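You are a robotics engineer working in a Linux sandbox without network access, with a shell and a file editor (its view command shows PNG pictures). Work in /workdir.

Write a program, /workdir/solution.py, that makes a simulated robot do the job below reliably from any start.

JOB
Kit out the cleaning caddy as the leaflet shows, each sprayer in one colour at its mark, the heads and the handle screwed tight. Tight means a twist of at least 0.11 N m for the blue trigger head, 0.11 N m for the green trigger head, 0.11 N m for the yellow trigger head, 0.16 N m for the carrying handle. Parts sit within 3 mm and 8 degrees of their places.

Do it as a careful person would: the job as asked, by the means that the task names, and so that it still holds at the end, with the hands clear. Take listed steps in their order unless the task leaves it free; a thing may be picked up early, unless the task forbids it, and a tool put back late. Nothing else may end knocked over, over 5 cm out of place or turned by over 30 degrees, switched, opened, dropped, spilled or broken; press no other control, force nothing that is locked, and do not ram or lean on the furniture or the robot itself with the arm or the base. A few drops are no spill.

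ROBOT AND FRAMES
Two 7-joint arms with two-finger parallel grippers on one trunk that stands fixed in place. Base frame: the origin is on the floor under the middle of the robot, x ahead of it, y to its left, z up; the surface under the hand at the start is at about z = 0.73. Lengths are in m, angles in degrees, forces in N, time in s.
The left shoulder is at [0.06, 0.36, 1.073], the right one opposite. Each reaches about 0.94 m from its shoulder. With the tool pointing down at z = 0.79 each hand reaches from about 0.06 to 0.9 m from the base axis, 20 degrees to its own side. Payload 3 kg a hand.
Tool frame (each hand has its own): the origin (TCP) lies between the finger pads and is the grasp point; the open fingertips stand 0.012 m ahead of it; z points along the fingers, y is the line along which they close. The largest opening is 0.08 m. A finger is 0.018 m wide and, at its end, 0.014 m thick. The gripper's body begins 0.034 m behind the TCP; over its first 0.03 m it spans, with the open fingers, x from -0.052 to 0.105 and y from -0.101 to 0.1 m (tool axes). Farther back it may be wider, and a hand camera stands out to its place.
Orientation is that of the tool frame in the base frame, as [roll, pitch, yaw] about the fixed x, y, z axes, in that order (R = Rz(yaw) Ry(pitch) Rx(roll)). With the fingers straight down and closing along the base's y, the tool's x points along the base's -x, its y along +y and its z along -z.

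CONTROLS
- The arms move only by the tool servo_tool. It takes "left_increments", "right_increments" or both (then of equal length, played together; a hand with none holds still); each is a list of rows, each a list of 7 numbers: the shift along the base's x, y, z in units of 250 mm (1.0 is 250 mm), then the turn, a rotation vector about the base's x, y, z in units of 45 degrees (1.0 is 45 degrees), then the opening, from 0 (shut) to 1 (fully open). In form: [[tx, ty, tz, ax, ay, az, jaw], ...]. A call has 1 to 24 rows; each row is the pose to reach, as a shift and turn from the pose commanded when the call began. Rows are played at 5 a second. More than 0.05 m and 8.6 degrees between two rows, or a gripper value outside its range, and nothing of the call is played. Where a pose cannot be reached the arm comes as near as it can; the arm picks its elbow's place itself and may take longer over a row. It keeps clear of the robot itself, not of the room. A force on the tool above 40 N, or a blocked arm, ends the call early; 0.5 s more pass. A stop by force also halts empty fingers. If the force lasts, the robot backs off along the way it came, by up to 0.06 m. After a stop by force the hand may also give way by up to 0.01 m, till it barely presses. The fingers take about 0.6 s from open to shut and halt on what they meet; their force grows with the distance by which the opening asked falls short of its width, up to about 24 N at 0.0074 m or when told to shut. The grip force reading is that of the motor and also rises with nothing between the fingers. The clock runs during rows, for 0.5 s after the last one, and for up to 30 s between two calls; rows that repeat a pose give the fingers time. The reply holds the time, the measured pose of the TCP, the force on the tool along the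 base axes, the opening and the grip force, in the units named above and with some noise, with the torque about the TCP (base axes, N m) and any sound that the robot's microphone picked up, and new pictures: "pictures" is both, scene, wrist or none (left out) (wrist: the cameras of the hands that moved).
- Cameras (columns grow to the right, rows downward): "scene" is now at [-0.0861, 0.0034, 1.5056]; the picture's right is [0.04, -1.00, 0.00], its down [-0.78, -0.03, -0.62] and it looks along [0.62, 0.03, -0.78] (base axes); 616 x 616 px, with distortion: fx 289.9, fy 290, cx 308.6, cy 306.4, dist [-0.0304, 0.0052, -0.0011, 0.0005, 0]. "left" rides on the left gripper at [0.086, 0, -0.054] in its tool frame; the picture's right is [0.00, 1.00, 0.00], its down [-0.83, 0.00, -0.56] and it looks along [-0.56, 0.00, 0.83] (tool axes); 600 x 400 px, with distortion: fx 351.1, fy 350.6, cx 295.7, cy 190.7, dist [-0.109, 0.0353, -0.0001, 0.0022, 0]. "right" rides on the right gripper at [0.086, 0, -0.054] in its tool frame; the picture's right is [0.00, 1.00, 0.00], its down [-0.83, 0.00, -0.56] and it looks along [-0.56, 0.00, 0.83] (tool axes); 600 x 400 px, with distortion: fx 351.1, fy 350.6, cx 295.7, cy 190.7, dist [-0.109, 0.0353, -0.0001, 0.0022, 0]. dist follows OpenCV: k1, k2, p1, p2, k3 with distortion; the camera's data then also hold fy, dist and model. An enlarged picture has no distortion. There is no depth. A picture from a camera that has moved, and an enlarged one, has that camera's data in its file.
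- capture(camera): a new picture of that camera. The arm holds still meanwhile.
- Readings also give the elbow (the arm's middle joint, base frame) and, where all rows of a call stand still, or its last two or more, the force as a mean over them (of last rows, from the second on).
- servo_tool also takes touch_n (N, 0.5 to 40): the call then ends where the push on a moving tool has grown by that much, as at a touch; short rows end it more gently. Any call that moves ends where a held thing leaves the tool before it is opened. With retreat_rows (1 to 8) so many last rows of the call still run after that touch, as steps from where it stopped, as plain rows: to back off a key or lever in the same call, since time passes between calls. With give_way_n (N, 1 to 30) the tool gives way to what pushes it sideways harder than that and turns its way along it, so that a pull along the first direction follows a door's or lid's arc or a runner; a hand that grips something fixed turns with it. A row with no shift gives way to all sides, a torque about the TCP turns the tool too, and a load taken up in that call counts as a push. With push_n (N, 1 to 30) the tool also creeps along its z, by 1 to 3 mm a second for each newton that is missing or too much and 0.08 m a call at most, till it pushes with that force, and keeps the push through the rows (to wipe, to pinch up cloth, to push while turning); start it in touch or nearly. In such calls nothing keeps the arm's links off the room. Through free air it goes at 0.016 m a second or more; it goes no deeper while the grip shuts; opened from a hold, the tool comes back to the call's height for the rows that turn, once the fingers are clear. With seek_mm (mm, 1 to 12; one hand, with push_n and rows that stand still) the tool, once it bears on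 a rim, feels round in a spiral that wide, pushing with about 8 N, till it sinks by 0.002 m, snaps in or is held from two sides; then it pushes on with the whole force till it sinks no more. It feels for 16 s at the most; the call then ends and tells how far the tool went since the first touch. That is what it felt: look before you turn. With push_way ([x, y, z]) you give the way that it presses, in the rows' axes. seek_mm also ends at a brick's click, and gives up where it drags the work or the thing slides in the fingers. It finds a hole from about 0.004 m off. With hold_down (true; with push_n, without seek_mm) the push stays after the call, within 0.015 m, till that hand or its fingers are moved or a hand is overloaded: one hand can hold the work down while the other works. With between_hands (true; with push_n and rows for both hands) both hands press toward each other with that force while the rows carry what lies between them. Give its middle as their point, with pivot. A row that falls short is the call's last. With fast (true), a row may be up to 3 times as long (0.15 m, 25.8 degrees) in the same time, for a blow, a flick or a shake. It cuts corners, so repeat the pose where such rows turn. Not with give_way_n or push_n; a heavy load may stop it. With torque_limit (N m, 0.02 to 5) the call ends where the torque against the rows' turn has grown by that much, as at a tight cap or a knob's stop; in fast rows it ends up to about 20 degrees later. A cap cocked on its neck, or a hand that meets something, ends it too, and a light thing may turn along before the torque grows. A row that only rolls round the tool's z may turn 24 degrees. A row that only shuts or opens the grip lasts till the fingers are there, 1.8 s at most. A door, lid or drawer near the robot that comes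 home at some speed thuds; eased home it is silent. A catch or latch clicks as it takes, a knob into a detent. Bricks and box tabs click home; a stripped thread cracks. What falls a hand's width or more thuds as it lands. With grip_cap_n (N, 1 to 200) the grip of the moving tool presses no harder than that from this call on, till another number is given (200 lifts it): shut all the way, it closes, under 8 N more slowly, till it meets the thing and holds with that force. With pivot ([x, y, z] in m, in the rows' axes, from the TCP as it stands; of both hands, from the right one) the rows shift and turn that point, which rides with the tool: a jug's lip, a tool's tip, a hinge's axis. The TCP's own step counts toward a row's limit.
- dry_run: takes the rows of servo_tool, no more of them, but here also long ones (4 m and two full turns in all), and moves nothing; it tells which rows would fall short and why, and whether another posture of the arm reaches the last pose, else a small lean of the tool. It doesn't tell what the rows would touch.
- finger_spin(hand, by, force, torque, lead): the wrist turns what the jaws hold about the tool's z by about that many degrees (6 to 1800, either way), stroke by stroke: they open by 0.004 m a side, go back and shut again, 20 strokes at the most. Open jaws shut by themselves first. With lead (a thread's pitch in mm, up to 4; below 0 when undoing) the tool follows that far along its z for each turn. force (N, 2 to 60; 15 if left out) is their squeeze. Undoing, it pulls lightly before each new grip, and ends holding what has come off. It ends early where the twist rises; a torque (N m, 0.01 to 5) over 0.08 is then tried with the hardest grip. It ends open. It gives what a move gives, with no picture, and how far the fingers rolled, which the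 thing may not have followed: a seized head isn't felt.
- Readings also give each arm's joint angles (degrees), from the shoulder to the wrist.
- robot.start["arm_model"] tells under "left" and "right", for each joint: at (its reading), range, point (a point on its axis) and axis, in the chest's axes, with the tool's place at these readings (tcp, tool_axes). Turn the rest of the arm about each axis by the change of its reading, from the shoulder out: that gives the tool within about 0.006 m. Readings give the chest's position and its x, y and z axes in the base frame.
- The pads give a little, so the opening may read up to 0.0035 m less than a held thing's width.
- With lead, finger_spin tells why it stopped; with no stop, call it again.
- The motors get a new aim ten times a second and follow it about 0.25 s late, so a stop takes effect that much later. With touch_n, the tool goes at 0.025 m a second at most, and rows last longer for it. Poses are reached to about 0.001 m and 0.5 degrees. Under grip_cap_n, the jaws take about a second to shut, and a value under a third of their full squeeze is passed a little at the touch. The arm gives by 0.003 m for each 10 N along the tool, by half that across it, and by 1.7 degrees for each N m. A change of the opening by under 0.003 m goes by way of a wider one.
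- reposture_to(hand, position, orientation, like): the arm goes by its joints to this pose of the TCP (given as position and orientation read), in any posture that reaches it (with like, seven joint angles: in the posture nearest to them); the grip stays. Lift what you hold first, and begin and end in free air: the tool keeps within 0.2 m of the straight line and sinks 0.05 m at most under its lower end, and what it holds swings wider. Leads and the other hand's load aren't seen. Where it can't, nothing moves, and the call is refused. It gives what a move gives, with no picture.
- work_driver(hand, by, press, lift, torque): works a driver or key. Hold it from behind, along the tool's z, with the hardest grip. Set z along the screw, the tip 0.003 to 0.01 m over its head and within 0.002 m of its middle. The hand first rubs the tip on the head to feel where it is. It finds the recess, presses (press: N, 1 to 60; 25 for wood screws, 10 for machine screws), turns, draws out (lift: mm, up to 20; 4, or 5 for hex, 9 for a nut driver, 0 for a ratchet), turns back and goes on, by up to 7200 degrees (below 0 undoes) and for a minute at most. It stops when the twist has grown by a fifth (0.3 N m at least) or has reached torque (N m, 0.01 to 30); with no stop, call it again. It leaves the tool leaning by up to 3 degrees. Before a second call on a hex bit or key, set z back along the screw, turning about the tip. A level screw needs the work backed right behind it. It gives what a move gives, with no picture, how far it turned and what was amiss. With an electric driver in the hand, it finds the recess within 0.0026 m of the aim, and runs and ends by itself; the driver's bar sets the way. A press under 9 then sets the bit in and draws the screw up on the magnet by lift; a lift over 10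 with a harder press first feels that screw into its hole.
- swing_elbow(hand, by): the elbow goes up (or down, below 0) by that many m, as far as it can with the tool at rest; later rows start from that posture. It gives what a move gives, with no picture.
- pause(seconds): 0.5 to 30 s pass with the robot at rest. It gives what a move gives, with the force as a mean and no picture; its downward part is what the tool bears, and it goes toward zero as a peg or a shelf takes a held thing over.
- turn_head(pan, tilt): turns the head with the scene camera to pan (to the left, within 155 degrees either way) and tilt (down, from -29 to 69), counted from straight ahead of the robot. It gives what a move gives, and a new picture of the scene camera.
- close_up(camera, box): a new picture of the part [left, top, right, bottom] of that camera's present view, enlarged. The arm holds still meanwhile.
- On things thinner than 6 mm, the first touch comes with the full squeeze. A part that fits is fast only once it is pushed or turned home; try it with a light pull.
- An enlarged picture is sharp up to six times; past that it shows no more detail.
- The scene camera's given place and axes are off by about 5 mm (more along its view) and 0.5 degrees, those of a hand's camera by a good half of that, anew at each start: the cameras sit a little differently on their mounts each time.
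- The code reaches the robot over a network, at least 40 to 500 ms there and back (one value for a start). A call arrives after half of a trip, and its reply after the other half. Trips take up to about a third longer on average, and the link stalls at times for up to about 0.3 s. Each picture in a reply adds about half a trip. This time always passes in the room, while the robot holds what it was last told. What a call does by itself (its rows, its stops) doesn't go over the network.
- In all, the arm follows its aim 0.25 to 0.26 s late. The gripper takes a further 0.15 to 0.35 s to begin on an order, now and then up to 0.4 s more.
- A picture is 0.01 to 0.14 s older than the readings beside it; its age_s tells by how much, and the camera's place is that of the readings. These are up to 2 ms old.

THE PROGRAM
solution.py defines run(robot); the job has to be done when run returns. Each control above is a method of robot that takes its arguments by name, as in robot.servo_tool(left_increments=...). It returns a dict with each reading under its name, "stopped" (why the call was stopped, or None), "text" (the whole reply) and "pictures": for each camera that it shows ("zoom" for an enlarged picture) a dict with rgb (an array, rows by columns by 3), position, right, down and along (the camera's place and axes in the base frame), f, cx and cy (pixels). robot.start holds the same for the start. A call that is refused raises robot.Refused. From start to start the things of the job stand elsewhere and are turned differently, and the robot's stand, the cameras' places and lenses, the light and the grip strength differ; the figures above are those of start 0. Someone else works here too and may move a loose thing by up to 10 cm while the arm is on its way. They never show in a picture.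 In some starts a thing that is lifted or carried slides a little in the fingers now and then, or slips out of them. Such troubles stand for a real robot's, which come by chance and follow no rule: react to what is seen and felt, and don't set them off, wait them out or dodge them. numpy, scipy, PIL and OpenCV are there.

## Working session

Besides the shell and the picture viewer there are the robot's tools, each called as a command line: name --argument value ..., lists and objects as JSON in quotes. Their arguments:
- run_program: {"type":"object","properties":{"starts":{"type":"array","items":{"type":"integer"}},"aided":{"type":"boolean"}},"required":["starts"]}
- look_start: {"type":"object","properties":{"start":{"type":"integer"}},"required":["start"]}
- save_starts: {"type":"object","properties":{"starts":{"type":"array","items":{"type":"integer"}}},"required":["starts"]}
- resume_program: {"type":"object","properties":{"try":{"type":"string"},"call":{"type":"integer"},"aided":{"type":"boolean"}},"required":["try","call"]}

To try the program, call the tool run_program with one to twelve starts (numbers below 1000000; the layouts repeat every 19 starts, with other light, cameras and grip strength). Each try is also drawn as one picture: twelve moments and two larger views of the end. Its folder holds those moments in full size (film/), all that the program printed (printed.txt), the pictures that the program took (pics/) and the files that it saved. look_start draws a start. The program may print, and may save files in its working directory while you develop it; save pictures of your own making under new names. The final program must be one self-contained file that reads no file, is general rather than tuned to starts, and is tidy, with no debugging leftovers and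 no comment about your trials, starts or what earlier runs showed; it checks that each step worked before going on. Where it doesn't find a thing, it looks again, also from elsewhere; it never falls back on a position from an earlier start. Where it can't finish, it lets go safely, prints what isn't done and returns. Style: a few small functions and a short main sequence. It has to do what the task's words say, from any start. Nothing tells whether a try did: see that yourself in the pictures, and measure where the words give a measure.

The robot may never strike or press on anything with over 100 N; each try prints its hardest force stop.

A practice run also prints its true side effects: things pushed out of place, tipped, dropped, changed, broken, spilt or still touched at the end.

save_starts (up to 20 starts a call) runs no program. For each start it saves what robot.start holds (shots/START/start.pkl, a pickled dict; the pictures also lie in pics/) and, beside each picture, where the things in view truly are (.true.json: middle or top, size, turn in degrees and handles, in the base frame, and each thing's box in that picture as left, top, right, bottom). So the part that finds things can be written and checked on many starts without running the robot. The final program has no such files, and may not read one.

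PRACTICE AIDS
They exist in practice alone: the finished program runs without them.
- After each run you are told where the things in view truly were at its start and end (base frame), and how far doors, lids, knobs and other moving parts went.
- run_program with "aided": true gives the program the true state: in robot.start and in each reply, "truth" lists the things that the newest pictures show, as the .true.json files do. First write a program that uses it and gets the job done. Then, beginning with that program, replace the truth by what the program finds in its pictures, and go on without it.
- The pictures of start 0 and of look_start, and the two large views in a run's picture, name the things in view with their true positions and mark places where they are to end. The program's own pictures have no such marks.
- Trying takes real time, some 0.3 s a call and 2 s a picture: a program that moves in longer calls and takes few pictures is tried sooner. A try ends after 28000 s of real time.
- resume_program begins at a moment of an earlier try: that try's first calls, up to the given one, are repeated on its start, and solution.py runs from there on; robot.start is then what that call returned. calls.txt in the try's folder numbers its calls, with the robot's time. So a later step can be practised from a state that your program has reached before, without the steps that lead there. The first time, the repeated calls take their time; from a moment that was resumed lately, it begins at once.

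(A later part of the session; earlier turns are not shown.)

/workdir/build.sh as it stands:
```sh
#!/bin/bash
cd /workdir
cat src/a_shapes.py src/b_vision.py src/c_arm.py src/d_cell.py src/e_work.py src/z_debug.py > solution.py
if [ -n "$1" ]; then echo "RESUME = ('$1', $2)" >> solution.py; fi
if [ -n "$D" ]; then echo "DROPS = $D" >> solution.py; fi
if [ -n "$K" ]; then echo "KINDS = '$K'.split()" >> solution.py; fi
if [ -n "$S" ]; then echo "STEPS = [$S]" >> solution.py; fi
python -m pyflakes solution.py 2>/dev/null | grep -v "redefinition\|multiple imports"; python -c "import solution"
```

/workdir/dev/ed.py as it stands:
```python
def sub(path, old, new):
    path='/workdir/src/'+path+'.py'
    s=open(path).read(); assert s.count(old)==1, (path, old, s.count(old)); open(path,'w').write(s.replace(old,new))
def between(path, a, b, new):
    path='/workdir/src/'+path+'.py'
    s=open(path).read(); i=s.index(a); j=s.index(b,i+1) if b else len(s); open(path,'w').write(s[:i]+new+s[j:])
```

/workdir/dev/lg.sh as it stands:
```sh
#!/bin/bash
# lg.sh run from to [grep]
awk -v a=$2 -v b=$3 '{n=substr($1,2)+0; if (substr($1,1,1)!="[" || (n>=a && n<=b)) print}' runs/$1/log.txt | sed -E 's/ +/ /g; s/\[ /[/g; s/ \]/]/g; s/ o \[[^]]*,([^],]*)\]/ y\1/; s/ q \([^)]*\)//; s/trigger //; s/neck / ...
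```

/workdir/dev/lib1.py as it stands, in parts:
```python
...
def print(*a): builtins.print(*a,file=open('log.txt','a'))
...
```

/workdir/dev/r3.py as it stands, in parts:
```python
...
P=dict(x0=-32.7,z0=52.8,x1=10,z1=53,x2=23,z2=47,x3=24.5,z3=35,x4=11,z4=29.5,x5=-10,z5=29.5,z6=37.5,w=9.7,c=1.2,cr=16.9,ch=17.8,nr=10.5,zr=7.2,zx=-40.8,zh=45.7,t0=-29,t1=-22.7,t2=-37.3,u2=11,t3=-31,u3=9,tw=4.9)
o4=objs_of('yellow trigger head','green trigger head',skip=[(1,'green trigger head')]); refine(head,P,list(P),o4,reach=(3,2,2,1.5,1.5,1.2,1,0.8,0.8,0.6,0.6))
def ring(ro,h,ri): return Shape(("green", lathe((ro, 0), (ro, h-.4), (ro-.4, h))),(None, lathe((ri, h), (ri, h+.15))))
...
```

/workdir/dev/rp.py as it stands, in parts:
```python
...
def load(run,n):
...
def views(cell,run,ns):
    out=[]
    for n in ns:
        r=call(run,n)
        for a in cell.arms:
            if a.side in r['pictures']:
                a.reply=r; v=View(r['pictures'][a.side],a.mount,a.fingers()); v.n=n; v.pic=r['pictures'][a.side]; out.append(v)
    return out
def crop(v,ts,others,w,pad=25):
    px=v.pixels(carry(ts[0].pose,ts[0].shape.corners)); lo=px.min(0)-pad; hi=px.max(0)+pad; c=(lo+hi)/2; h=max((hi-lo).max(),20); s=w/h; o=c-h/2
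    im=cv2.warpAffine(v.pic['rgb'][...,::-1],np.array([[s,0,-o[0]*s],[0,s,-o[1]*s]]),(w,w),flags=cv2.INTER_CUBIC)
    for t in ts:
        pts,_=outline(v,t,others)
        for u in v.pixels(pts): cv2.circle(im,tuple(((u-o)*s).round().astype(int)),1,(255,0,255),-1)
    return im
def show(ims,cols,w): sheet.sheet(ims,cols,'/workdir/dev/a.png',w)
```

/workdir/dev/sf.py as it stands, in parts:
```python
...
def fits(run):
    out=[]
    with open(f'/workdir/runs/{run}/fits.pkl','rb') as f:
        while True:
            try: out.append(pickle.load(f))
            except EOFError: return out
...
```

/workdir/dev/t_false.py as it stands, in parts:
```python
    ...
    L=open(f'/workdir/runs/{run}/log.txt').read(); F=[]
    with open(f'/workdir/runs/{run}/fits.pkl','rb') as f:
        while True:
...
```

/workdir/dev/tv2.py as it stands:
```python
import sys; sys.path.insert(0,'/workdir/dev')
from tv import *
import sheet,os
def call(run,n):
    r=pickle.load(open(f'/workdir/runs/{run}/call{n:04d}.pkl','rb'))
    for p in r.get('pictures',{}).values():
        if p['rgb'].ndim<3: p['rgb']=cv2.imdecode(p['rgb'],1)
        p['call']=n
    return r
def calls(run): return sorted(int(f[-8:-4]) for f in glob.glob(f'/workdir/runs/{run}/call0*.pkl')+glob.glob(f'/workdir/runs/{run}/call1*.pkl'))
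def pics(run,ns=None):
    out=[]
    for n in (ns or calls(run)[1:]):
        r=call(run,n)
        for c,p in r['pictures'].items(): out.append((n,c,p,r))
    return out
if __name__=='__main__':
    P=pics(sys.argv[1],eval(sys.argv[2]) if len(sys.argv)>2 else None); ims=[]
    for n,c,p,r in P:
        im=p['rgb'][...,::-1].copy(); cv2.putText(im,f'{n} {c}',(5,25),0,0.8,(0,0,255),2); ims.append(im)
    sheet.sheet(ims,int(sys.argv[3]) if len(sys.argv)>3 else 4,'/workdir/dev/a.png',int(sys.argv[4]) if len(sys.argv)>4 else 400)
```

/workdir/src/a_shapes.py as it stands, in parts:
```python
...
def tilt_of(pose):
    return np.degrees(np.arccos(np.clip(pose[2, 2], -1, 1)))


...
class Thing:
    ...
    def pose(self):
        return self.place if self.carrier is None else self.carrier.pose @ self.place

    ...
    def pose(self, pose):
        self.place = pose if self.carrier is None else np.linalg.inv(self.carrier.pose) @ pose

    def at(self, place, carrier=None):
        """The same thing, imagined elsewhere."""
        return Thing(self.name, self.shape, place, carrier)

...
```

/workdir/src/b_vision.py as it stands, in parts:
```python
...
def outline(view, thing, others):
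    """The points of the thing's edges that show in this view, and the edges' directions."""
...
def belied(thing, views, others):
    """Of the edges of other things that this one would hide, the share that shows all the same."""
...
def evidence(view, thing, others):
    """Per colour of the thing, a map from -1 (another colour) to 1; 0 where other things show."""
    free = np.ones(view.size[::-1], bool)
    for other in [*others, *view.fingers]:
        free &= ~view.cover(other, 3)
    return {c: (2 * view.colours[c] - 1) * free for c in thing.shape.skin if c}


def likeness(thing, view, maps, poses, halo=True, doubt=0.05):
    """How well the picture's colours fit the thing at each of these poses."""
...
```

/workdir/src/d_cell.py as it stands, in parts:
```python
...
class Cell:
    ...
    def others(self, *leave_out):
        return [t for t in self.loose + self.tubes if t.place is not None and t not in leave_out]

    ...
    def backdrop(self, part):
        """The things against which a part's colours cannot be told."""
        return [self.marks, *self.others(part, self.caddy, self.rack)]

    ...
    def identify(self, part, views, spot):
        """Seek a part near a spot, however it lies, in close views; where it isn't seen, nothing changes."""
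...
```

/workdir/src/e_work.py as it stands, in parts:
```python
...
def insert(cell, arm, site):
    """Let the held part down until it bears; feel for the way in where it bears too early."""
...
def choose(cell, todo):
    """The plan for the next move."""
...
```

View /workdir/dev/a.png

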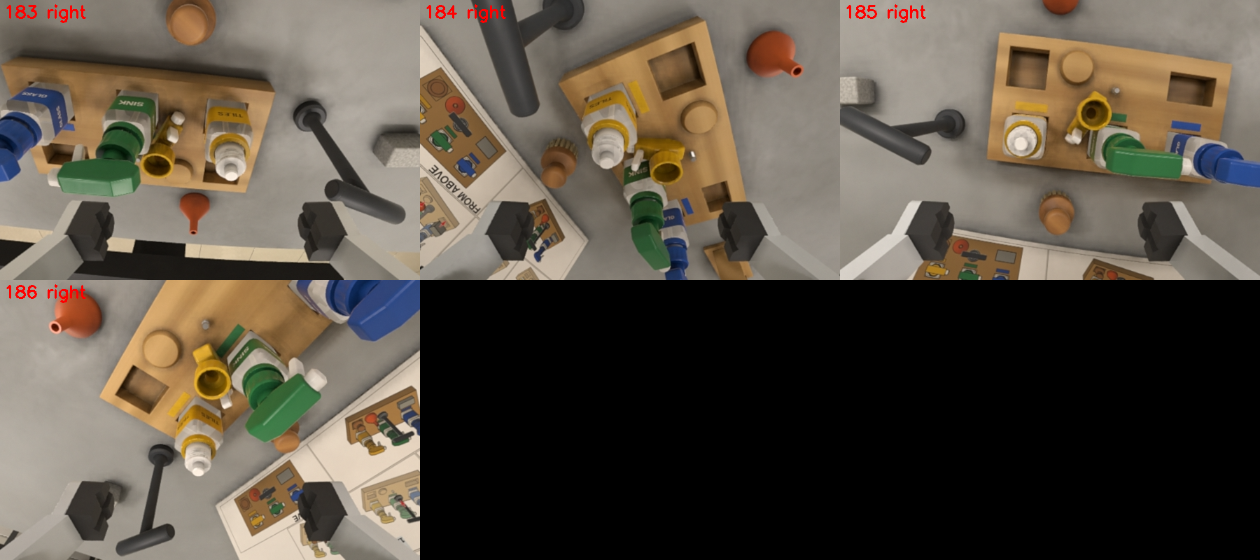

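```bash
cd /workdir; sed -n 1,400p src/b_vision.py
```

```text
# ---------------------------------------------------------------- seeing

def ramp(value, low, high):
    return np.clip((value - low) / (high - low), 0, 1)


def closed(image, size):
    return cv2.morphologyEx(image, cv2.MORPH_CLOSE, np.ones((size, size), np.uint8))


def sample(image, pixels):
    batches = np.array_split(pixels.astype(np.float32), len(pixels) // 30000 + 1)
    return np.vstack([cv2.remap(image, batch, None, cv2.INTER_LINEAR) for batch in batches])


class View:
    """A picture with its camera, and how well each of its pixels fits each colour."""

    def __init__(self, picture, mount=np.zeros(7), fingers=()):
        axes = np.array([picture[k] for k in ("right", "down", "along")]).T
        self.given = frame(picture["position"], axes=Rotation.from_matrix(axes).as_matrix())
        self.mount, self.fingers = mount, list(fingers)
        self.focal = np.array([picture["f"], picture.get("fy", picture["f"])])
        self.centre = np.array([picture["cx"], picture["cy"]])
        self.lens = picture.get("dist", np.zeros(5))
        rgb = cv2.GaussianBlur(picture["rgb"].astype(np.float32), (0, 0), 0.7)
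        self.size = np.array(rgb.shape[1::-1])
        rgb /= self.table_colour(rgb)
        shade = np.log(rgb + 0.15)
        self.contrast = 2 * shade - shade.mean(2, keepdims=True)
        self.colours = self.sort_colours(rgb)

    @property
    def eye(self):
        return carry(self.given, self.mount[:3] / 1000)

    def pixels(self, points, mount=None):
        mount = self.mount if mount is None else mount
        camera = self.given @ nudge(mount)
        x, y, z = np.moveaxis((points - camera[:3, 3]) @ camera[:3, :3], -1, 0)
        z = np.maximum(z, 1e-3) / (1 + mount[6] / 100)
        x, y = np.clip(x / z, -1.6, 1.6), np.clip(y / z, -1.6, 1.6)
        k1, k2, p1, p2, _ = self.lens
        r = x * x + y * y
        bulge = 1 + r * (k1 + k2 * r) + 2 * (p1 * y + p2 * x)
        return np.stack([x * bulge + p2 * r, y * bulge + p1 * r], -1) * self.focal + self.centre

    def inside(self, pixels):
        return ((pixels > 2) & (pixels < self.size - 3)).all(-1)

    def table_colour(self, rgb):
        """The colour of the grey table top, which serves as the white balance."""
        pixels = self.pixels(box(np.arange(0.2, 0.9, 0.01), np.arange(-0.6, 0.6, 0.01), [TABLE]))
        pixels = pixels[self.inside(pixels)].astype(int)
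        seen = rgb[pixels[:, 1], pixels[:, 0]] if len(pixels) > 50 else rgb.reshape(-1, 3)[::50]
        purity = np.ptp(seen, axis=1) / (seen.max(1) + 1)
        return np.median(seen[purity <= max(0.27, np.percentile(purity, 15))], axis=0) + 1

    @staticmethod
    def sort_colours(rgb):
        hue, purity, value = cv2.split(cv2.cvtColor(rgb, cv2.COLOR_RGB2HSV))
        grey, lit = ramp(purity, 0.3, 0.18), ramp(value, 0.12, 0.25)
        speckle = np.sqrt(abs(cv2.cornerMinEigenVal(np.log(rgb.mean(2) + 0.1), 7))) + 1e-6
        relief = rgb[..., 1] / (cv2.morphologyEx(rgb[..., 1], cv2.MORPH_OPEN, np.ones((51, 51), np.uint8)) + 0.05)
        white, ink = ramp(value, 1.1, 1.3) * grey, closed(value, 7) > 1.16 * value + 0.02
        return {
            "blue": ramp(abs(hue - 218), 35, 20) * ramp(purity, 0.25, 0.45) * lit,
            "green": ramp(abs(hue - 142), 50, 30) * ramp(purity, 0.15, 0.35) * lit,
            "yellow": ramp(abs(hue - 49), 12, 9) * ramp(purity, 0.25, 0.45) * lit,
            "orange": ramp(abs(hue - 14), 11, 8) * ramp(purity, 0.4, 0.6),
            "wood": ramp(abs(hue - 31.5), 10, 7) * ramp(purity, 0.22, 0.38),
            "beech": ramp(abs(hue - 26), 6.5, 4.5) * ramp(purity, 0.25, 0.38),
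            "straw": closed(ramp(abs(hue - 43.5), 7.5, 5) * ramp(abs(purity - 0.37), 0.22, 0.14), 5),
            "black": ramp(value, 0.7, 0.52) * ramp(purity, 0.4, 0.25),
            "white": white,
            "pale": ramp(relief, 1.1, 1.3) * ramp(purity, 0.4, 0.25) * ramp(value, 0.8, 1),
            "print": closed(ramp(cv2.blur(1.0 * ink, (25, 25)), 0.02, 0.08) * closed(white, 25), 61),
            "stone": ramp(speckle / np.median(speckle), 1.5, 3) * grey * ramp(abs(value - 0.9), 0.6, 0.45)}

    def cover(self, thing, margin):
        """The pixels that a thing takes up."""
        mask = np.zeros(self.size[::-1], np.uint8)
        for solid in thing.shape.solids:
            points = carry(thing.pose, solid.rim)
            points = points[(points - self.eye) @ self.given[:3, 2] > 0.01]
            if len(points):
                cv2.fillConvexPoly(mask, cv2.convexHull(self.pixels(points).round().astype(np.int32)), 1)
        return cv2.dilate(mask, np.ones((2 * margin + 1,) * 2, np.uint8)) > 0


def outline(view, thing, others):
    """The points of the thing's edges that show in this view, and the edges' directions."""
    pose = thing.pose
    points = carry(pose, thing.shape.edges[:, 0])
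    along, face, other = np.moveaxis(thing.shape.edges[:, 1:] @ pose[:3, :3].T, 1, 0)
    towards = unit(view.eye - points)
    a, b = (face * towards).sum(1), (other * towards).sum(1)
    crease = (np.minimum(a, b) > 0.15) & ((face * other).sum(1) < 0.5)
    shows = ((a * b < 0) | crease) & view.inside(view.pixels(points))
    points, along, towards = points[shows], along[shows], towards[shows]
    outwards = unit(face + other)[shows]
    for blocker in [thing, *others, *view.fingers]:
        if len(points):
            shows = ~blocker.hides(view.eye, points + 3e-4 * outwards)
            points, along, outwards = points[shows], along[shows], outwards[shows]
    return points, along


def edge_profiles(view, points, along, steps):
    """The model points' pixels, the normals of their edges, and the contrast at steps along these."""
    pixels = view.pixels(points)
    across = unit(view.pixels(points + 1e-4 * along) - pixels)[:, ::-1] * [1, -1]
    lines = pixels[:, None] + np.r_[steps[0] - 0.5, steps, steps[-1] + 0.5][:, None] * across[:, None]
    sideways = across[:, None, ::-1] * [1, -1]
    profile = sum(sample(view.contrast, lines + k * sideways) for k in (-1, 0, 1)) / 3
    return pixels, across, np.linalg.norm(profile[:, 2:] - profile[:, :-2], axis=2)


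def nearest_edges(view, points, along, reach):
    """For each model point, the picture's edge within reach (px): its pixel, normal and strength."""
    steps = np.arange(-np.ceil(reach) - 1, np.ceil(reach) + 1.1, 0.5)
    pixels, across, slope = edge_profiles(view, points, along, steps)
    before, here, after, steps = slope[:, :-2], slope[:, 1:-1], slope[:, 2:], steps[1:-1]
    merit = np.sqrt(here) * ((here >= before) & (here > after)) * np.exp(-(steps / reach) ** 2)
    best = np.arange(len(points)), merit.argmax(1)
    bend = np.minimum(before[best] - 2 * here[best] + after[best], -1e-6)
    offset = steps[best[1]] + 0.25 * np.clip((before[best] - after[best]) / bend, -1, 1)
    return pixels + offset[:, None] * across, across, ramp(here[best], 0.015, 0.08) * (merit[best] > 0)


def snap(thing, views, others, limits, about=None):
    """Of many shifts within limits (mm, degrees), make the one that lays the most edges on edges."""
    about = thing.pose if about is None else about
    steps, profiles = np.arange(-70, 70.1, 0.5), []
    for view in views:
        points, along = outline(view, thing, others)
        if len(points) > 8:
            points, along = points[::len(points) // 150 + 1], along[::len(points) // 150 + 1]
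            pixels, across, slope = edge_profiles(view, points, along, steps)
            slopes = [((view.pixels(carry(about @ nudge(way) @ np.linalg.inv(about), points)) - pixels) * across).sum(1)
                      for way in np.eye(6)]
            profiles.append((np.array(slopes), ramp(slope, 0.015, 0.1)))
    tries, random = np.zeros((1, 6)), np.random.default_rng(0)
    for spread, blur in ((1, 4), (0.15, 2)) if profiles else ():
        tries = np.clip(np.resize(tries, (4000, 6)) + random.uniform(-spread, spread, (4000, 6)) * limits,
                        np.negative(limits), limits)
        score = 0
        for slopes, strength in profiles:
            index = np.clip(2 * (tries @ slopes - steps[0]) + 0.5, 0, len(steps) - 1).astype(int)
            score += cv2.GaussianBlur(strength, (4 * blur + 1, 1), blur)[np.arange(len(strength)), index].sum(1)
        tries = tries[np.argsort(-score)[:20]]
    thing.pose = about @ nudge(tries[0]) @ np.linalg.inv(about) @ thing.pose


STANDING, TUMBLED = (20, 20, 0, 0, 0, 20), (10, 10, 10, 15, 15, 15)
REACH = (5, 3, 2, 1.2, 0.8, 0.8)


def fit(thing, views, others, slack=STANDING, about=None, reach=REACH):
    """Shift the thing until its edges lie on those in the pictures; return the share that does.

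    slack tells how far (mm, degrees) it may shift and turn in the frame about; seven more values
    let the camera's mount give as well. reach tells how far (mm) an edge is sought in each round.
    """
    start, about = thing.pose, thing.pose if about is None else about
    slack = np.r_[slack, np.zeros(13 - len(slack))]
    mount, change = views[0].mount, np.zeros(13)
    free = np.eye(13)[slack > 0] * slack

    def moved(by):
        return about @ nudge(by) @ np.linalg.inv(about) @ start

    def misses(by):
        return np.concatenate([
            ((view.pixels(carry(moved(by), points), view.mount + by[6:] - change[6:]) - pixels) * across).sum(1)
            for view, points, pixels, across, _, _ in matches])

    for span in reach:
        matches = []
        for view in views:
            points, along = outline(view, thing, others)
            if len(points) > 8:
                within = max(1.5, span / 1000 * view.focal[0] / np.linalg.norm(points.mean(0) - view.eye))
                matches.append((view, carry(np.linalg.inv(thing.pose), points),
                                *nearest_edges(view, points, along, within), np.full(len(points), within)))
        if not matches:
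            thing.pose = start
            return 0.0
        strength, within = (np.concatenate([m[k] for m in matches]) for k in (4, 5))
        miss, step = misses(change), np.zeros(len(free))
        slopes = np.array([misses(change + 1e-3 * way) - miss for way in free]).T * 1e3
        for _ in range(4):
            weight = strength / (1 + (3 * (miss + slopes @ step) / within) ** 2) / within ** 2
            step = -np.linalg.solve(slopes.T @ (weight[:, None] * slopes) + np.eye(len(free)),
                                    slopes.T @ (weight * miss) + change[slack > 0] / slack[slack > 0])
        change = change + step @ free
        thing.pose = moved(change)
        if slack[6:].any():
            for view in views:
                view.mount = mount + change[6:]
    return float(np.mean(strength * (abs(miss + slopes @ step) < 0.6 * within)))


def measure(thing, view, others, slack, limits, about=None, doubt=0.8):
    """Fit the thing in one view; where that leaves doubt, also from the best shifts within limits."""
    rival = thing.at(thing.pose)
    quality = fit(thing, [view], others, slack, about)
    for _ in range(2):
        if quality < doubt:
            snap(rival, [view], others, limits, about)
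            better = fit(rival, [view], others, slack, about)
            if better > quality + 0.07:
                thing.pose, quality = rival.pose, better
    return quality


def belied(thing, views, others):
    """Of the edges of other things that this one would hide, the share that shows all the same."""
    strengths = [np.zeros(8)]
    for view, other in itertools.product(views, others):
        if np.linalg.norm(other.middle - thing.middle) < other.shape.radius + 0.12:
            points, along = outline(view, other, [t for t in others if t is not other])
            if (hidden := thing.hides(view.eye, points)).any():
                strengths.append(nearest_edges(view, points[hidden], along[hidden], 1.5)[2])
    return np.concatenate(strengths).mean()


def evidence(view, thing, others):
    """Per colour of the thing, a map from -1 (another colour) to 1; 0 where other things show."""
    free = np.ones(view.size[::-1], bool)
    for other in [*others, *view.fingers]:
        free &= ~view.cover(other, 3)
    return {c: (2 * view.colours[c] - 1) * free for c in thing.shape.skin if c}


def likeness(thing, view, maps, poses, halo=True, doubt=0.05):
    """How well the picture's colours fit the thing at each of these poses."""
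    main = thing.shape.colour
    axes, places = poses[:, :3, :3].transpose(0, 2, 1), poses[:, None, :3, 3]
    total = 0
    for colour, image in maps.items():
        skin = thing.shape.skin[colour]
        skin = skin[::len(skin) // (70 if colour == main else 12) + 1]
        points = skin[:, 0] @ axes + places
        facing = np.maximum(((skin[:, 1] @ axes) * unit(view.eye - points)).sum(2), 0)
        share = 1 if len(maps) == 1 else 0.65 if colour == main else 0.35 / (len(maps) - 1)
        total += share * (facing * sample(image, view.pixels(points))).sum(1) / (facing.sum(1) + len(skin) * doubt)
    if not halo:
        return total
    around = lathe((1.1 * thing.shape.radius + 0.006, thing.shape.skin[main][:, 0, 2].mean()), sides=12)
    return total - np.maximum(sample(maps[main], view.pixels(around @ axes + places)), 0).mean(1)


def upright_poses(rows):
    """Poses on the table from rows of x, y and yaw."""
    poses = np.tile(frame((0, 0, TABLE)), (len(rows), 1, 1))
    poses[:, :3, :3] = Rotation.from_euler("z", rows[:, 2:], degrees=True).as_matrix()
    poses[:, :2, 3] = rows[:, :2]
    return poses


def prominence(thing, views, maps, spots):
    """How much a patch of the thing's main colour stands out at each of these spots."""
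    total = 0
    for view, image in zip(views, maps):
        present = np.maximum(image[thing.shape.colour], 0)
        width = int(0.85 * thing.shape.radius * view.focal[0] / np.linalg.norm(view.eye - sighted(view))) * 2 + 1
        near = cv2.blur(present, (width, width)) - cv2.blur(present, (3 * width,) * 2)
        total = total + np.minimum(sample(near, view.pixels(spots)), 0.25)
    return total


def search(thing, views, others, area):
    """The likeliest few poses of the thing, standing on the table within area, each with its score."""
    shape, maps = thing.shape, [evidence(view, thing, others) for view in views]
    step = np.clip(shape.radius / 6, 0.004, 0.02)
    turn = np.degrees(step / shape.radius) if shape.period else 0
    heights = TABLE + np.percentile(shape.skin[shape.colour][:, 0, 2], (10, 50, 90))
    spots = box(np.arange(*area[0], step), np.arange(*area[1], step), heights).reshape(-1, 3, 3)
    spots = spots[np.argsort(-prominence(thing, views, maps, spots).sum(1))[:400], 0, :2]

    def ranked(rows):
        score = np.zeros(len(rows))
        for view, image in zip(views, maps):
            middle = view.pixels(np.c_[rows[:, :2], np.full(len(rows), TABLE)])
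            shows = np.flatnonzero((abs(middle - view.size / 2) < 0.7 * view.size).all(1))
            if len(shows):
                score[shows] += likeness(thing, view, image, upright_poses(rows[shows]))
        order = np.argsort(-score)
        return rows[order], score[order]

    yaws = np.arange(*shape.yaws, turn) if turn else [0]
    rows, _ = ranked(np.array([(*spot, yaw) for spot in spots for yaw in yaws]))
    found = []
    while len(rows) and len(found) < 5:
        best = rows[:1]
        rows = rows[(abs(rows - best)[:, :2].max(1) > 1.5 * step) | (abs(wrap(rows[:, 2] - best[0, 2], shape.period or 1)) > 2.5 * turn)]
        for scale in (1 / 2, 1 / 2, 1 / 4, 1 / 8):
            best, score = ranked(best[0] + np.unique(box(*[(-1, 0, 1)] * 3) * [step, step, turn], axis=0) * scale)
        found.append((score[0], upright_poses(best)[0]))
    return sorted(found, key=lambda pair: -pair[0])


def resting(shape, count, random):
    """Random attitudes in which the shape lies on a face of its hull."""
    down = random.choice(Solid(None, 1000 * shape.corners).skin(0.002)[1], count)
    tip = unit(np.cross(UP, down) + 1e-9) * np.arccos(np.clip(-down[:, 2:], -1, 1))
    return (Rotation.from_rotvec(random.uniform(0, 2 * np.pi, (count, 1)) * UP) * Rotation.from_rotvec(tip)).as_matrix()


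def search_tumbled(thing, views, others, spot):
    """The likeliest few poses, lying flat or in any attitude, of a thing whose main colour shows near this spot."""
    shape, random = thing.shape, np.random.default_rng(0)
    maps = [{colour: cv2.GaussianBlur(image, (0, 0), 2) for colour, image in evidence(view, thing, others).items()}
            for view in views]
    cube = spot + box(*[np.arange(-0.06, 0.061, 0.004)] * 3)
    cube = cube[cube[:, 2] > TABLE, None]
    votes = sum(np.maximum(sample(image[shape.colour], view.pixels(cube)), -0.3) for view, image in zip(views, maps))
    if votes.max() < 0.8:
        return []
    inside = cube[votes > 0.7 * votes.max()]

    def scored(middles, axes):
        poses = np.tile(np.eye(4), (len(axes), 1, 1))
        poses[:, :3, :3], poses[:, :3, 3] = axes, middles - axes @ shape.middle
        sunk = np.maximum(TABLE - (axes[:, 2] @ shape.corners.T).min(1) - poses[:, 2, 3] - 0.002, 0)
        return poses, sum(likeness(thing, view, image, poses, False, 1) for view, image in zip(views, maps)) - 10 * sunk

    axes = np.vstack([resting(shape, 12000, random), Rotation.random(6000, 0).as_matrix()])
    middles = random.choice(inside, len(axes)) + random.normal(0, 0.007, (len(axes), 3))
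    floors = TABLE + random.choice([0, 0, 0.03], 12000)
    middles[:12000, 2] = floors - (axes[:12000, 2] @ (shape.corners - shape.middle).T).min(1)
    poses, score = scored(middles, axes)
    poses = poses[np.argsort(-score)[:80]]
    for spread in (8, 6, 4, 3, 2, 1.4, 1):
        change = random.normal(0, spread, (80, 24, 6)) * (np.arange(24) > 0)[:, None]
        change, poses = change.reshape(-1, 6), np.repeat(poses, 24, axis=0)
        poses, score = scored(poses[:, :3, :3] @ shape.middle + poses[:, :3, 3] + change[:, :3] / 1500,
                              Rotation.from_rotvec(1.5 * change[:, 3:], degrees=True).as_matrix() @ poses[:, :3, :3])
        best = score.reshape(80, 24).argmax(1) + 24 * np.arange(80)
        poses, score = poses[best], score[best]
    found = []
    for pose in poses[np.argsort(-score)]:
        if len(found) < 12 and all(shape.apart(pose, other) > 0.008 for other in found):
            found.append(pose)
    return found


def sighted(view):
    """The point of the table in the middle of the picture."""
    along = view.given[:3, 2]
    return view.eye + along * (TABLE - view.eye[2]) / along[2]
```

```bash
cd /workdir; cat > /tmp/t.py <<'EOF'
import sys; sys.path.insert(0,'dev')
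from rp import *
run='029_start342'; cell=load(run,182); p=cell.by['yellow trigger head']; V=views(cell,run,[183,184,185,186])
F=[];f=open(f'runs/{run}/fits.pkl','rb')
while True:
    try: F.append(pickle.load(f))
    except EOFError: break
b=max([x for x in F if x['n']==186],key=lambda x:x['q']); gs=p.at(b['end']); O=cell.others(p)
print(b['q'],[len(outline(v,gs,O)[0]) for v in V],[likeness(gs,v,evidence(v,gs,cell.backdrop(p)),gs.pose[None],halo=False) for v in V],belied(gs,V,O))
for v in V:
    m=evidence(v,gs,cell.backdrop(p)); print({c:likeness(gs,v,{c:m[c]},gs.pose[None],halo=False) for c in m})
ims=[crop(v,[gs],O,280) for v in V]
for v in V:
    w=dict(v.pic); w['rgb']=np.repeat((127+127*evidence(v,gs,cell.backdrop(p))['yellow']).astype(np.uint8)[...,None],3,2); v.pic=w; ims.append(crop(v,[gs],O,280))
show(ims,4,280)
EOF
python /tmp/t.py
```

```text
0.729313313961029 [229, 225, 185, 196] [array([-0.04]), array([0.23]), array([0.32]), array([0.21])] 0.6624838845918373
{'yellow': array([0.24]), 'white': array([-0.54])}
{'yellow': array([0.36]), 'white': array([0.])}
{'yellow': array([0.52]), 'white': array([-0.05])}
{'yellow': array([0.76]), 'white': array([-0.8])}
```

View /workdir/dev/a.png

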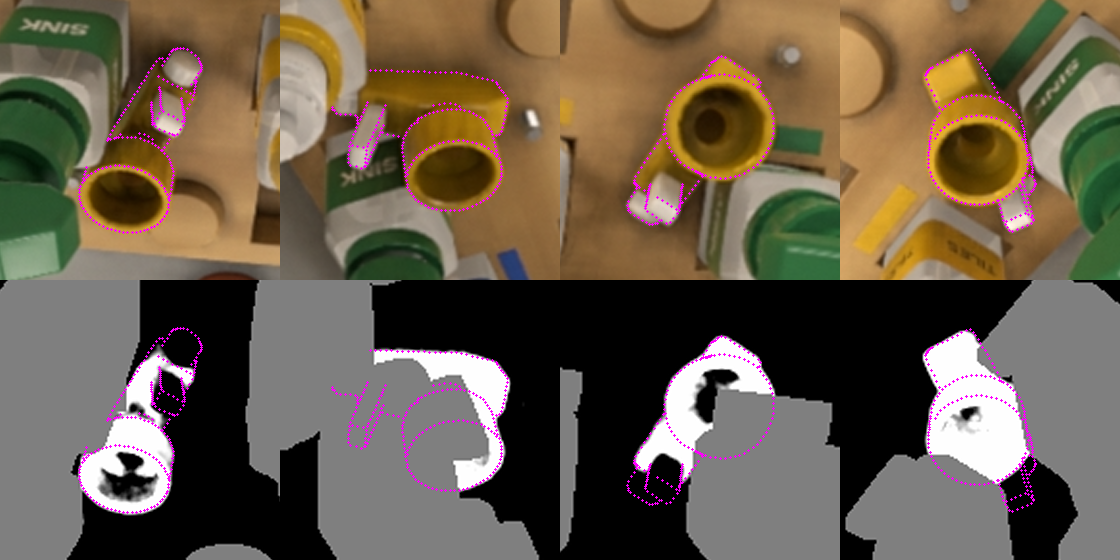

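```bash
cd /workdir; cat > /tmp/e.py <<'EOF'
import sys; sys.path.insert(0,'dev')
from ed import *
between('d_cell','        colours = [likeness(guess, view, evidence','    def judge','''        if len(views) < 2:
            return False
        colour = np.mean([likeness(guess, view, evidence(view, guess, self.backdrop(part)), guess.pose[None], halo=False)
                          for view in views])
        return colour > least and belied(guess, views, others) < 0.6 + max(colour, 0)

''')
EOF
python /tmp/e.py; ls runs/029_start342/state*|tail -3; cat > /tmp/t.py <<'EOF'
import sys; sys.path.insert(0,'dev')
from rp import *
run='029_start342'; cell=load(run,182); p=cell.by['yellow trigger head']; V=views(cell,run,[183,184,185,186])
print(cell.identify(p,V,np.array([0.6,-0.05,0.78])),p.pose)
t0=time.process_time(); pl=choose(cell,[p]); print(pl.part.name,pl.cost,pl.hold,pl.pick,pl.place,tilt_of(pl.site.pose),time.process_time()-t0)
EOF
python /tmp/t.py; W=190 dev/lg.sh 029_start345 100 130 "^\[[0-9 ]*\] (R|L) |fit blue tube 1|fit blue tube q" | head -30
```

```text
runs/029_start342/state0153.pkl
runs/029_start342/state0175.pkl
runs/029_start342/state0180.pkl
True [[-0.9   0.44  0.01  0.59]
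 [ 0.44  0.9   0.01 -0.04]
 [-0.    0.01 -1.    0.81]
 [ 0.    0.    0.    1.  ]]
yellow trigger head 30.453763134934356 Hold(point=array([0.  , 0.  , 0.01]), width=0.033, way=None, short=0.0, back=0.0, skew=0) [   0.59   -0.04    0.81 -160.54   44.  ] [  0.4    0.23   0.78 -40.54  44.  ] 179.44185074802434 140.48442433600002
[100 329] R 17 p [0.686,-0.1354,0.9032] y115.0 F [-0.2,-0.6,0.1] Tz 0.06 w 79.8 
[101 339] R 12 p [0.7243,-0.2302,0.7841] y109.8 F [-0.5,0.5,0.3] w 41.0 
[101 339] fit blue tube q0.88 d [0.6 -0.2 0.] ERR [0.5 0. 0.2] yaw 0.0 tilt 84.4/84 
[102 343] R 12 t6 p [0.7188,-0.2086,0.7467] y109.8 F [-0.7,-0.1,0.5] w 41.0 
[102 343] fit blue tube q0.76 d [0.1 -0.2 0.] ERR [0.7 -0.2 0.2] yaw 0.0 tilt 84.4/84 
[103 344] R 2 p [0.7177,-0.2085,0.7468] y109.9 F [0.0,0.3,0.1] w 20.2 
[104 346] R 2 p [0.7177,-0.2085,0.7468] y109.9 F [0.4,-0.5,-0.4] w 34.2 
[105 347] R 5 p [0.7259,-0.2302,0.7852] y109.9 F [0.3,0.9,-0.7] w 34.2 
[106 353] R 24 p [0.7533,-0.2329,0.8874] y-120.1 F [-0.1,0.3,-0.3] w 79.9 
[107 357] R 17 p [0.7625,-0.1885,0.9036] y-4.7 F [-0.2,0.2,0.1] w 79.9 
[108 360] R 10 p [0.7199,-0.2075,0.9106] y-64.8 F [-0.1,0.0,-0.1] w 79.9 
[109 362] R 10 p [0.6773,-0.2282,0.9039] y-125.0 F [-0.4,0.7,-0.4] w 79.9 
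[110 366] R 17 p [0.6857,-0.135,0.9034] y115.3 F [-0.3,0.7,0.1] w 79.9 
[111 375] R 9 p [0.7227,-0.2231,0.7869] y109.3 F [0.1,0.3,-0.3] w 40.0 
[111 375] fit blue tube q0.86 d [0.7 -0.3 0.] ERR [0.7 -0.7 0.5] yaw 0.0 tilt 84.5/84 
[112 378] R 12 t6 p [0.7172,-0.2064,0.7462] y109.3 F [0.5,0.5,-0.4] w 40.0 
[112 378] fit blue tube q0.80 d [0.2 -0. 0.] ERR [0.9 -0.7 0.5] yaw 0.0 tilt 84.5/84 
[113 380] R 2 p [0.7176,-0.2073,0.7462] y109.8 F [-0.4,0.1,0.0] w 20.3 
[114 381] R 2 p [0.7176,-0.2073,0.7462] y109.8 F [0.5,-0.3,-0.6] w 34.4 
[115 383] R 5 p [0.7236,-0.2235,0.7883] y109.8 F [-0.1,-0.1,0.0] Tz 0.05 w 34.4 
[116 388] R 24 p [0.7463,-0.2018,0.8902] y-101.3 F [0.9,0.1,0.4] w 79.7 
[117 392] R 14 p [0.7625,-0.1874,0.9043] y-4.6 F [-0.1,0.7,-0.1] w 79.7 
[118 394] R 10 p [0.7204,-0.2068,0.9105] y-64.9 F [-0.3,0.0,0.5] w 79.7 
[119 397] R 10 p [0.6779,-0.2285,0.9036] y-124.8 F [0.4,0.2,-0.2] w 79.7 
[120 401] R 17 p [0.6851,-0.1344,0.9033] y115.3 F [0.4,0.2,0.0] w 79.7 
[121 413] R 24 p [0.7404,-0.2769,0.8794] y-70.7 F [-0.2,-0.2,0.9] w 27.0 
[122 414] R 5 p [0.7262,-0.238,0.7869] y-70.8 F [0.3,0.0,-1.1] w 27.0 
[122 414] fit blue tube q0.76 d [-0.4 0.4 0.] ERR [-1. 0.4 0.6] yaw 0.0 tilt 84.4/84 
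[123 417] R 12 t6 p [0.7222,-0.2199,0.7463] y-70.8 F [0.3,-0.1,0.0] w 27.0 
[123 417] fit blue tube q0.81 d [-6.8 -3.3 0.] ERR [-4.5 -1.5 0.6] yaw 0.0 tilt 84.4/84 
```

```bash
cd /workdir; ./build.sh; tail -2 solution.py | cut -c1-100
```

```text
Cell.travel = _travel2
KINDS = ["bottle", "ring", "tube", "head", "handle", "brush", "pumice", "funnel"]
```

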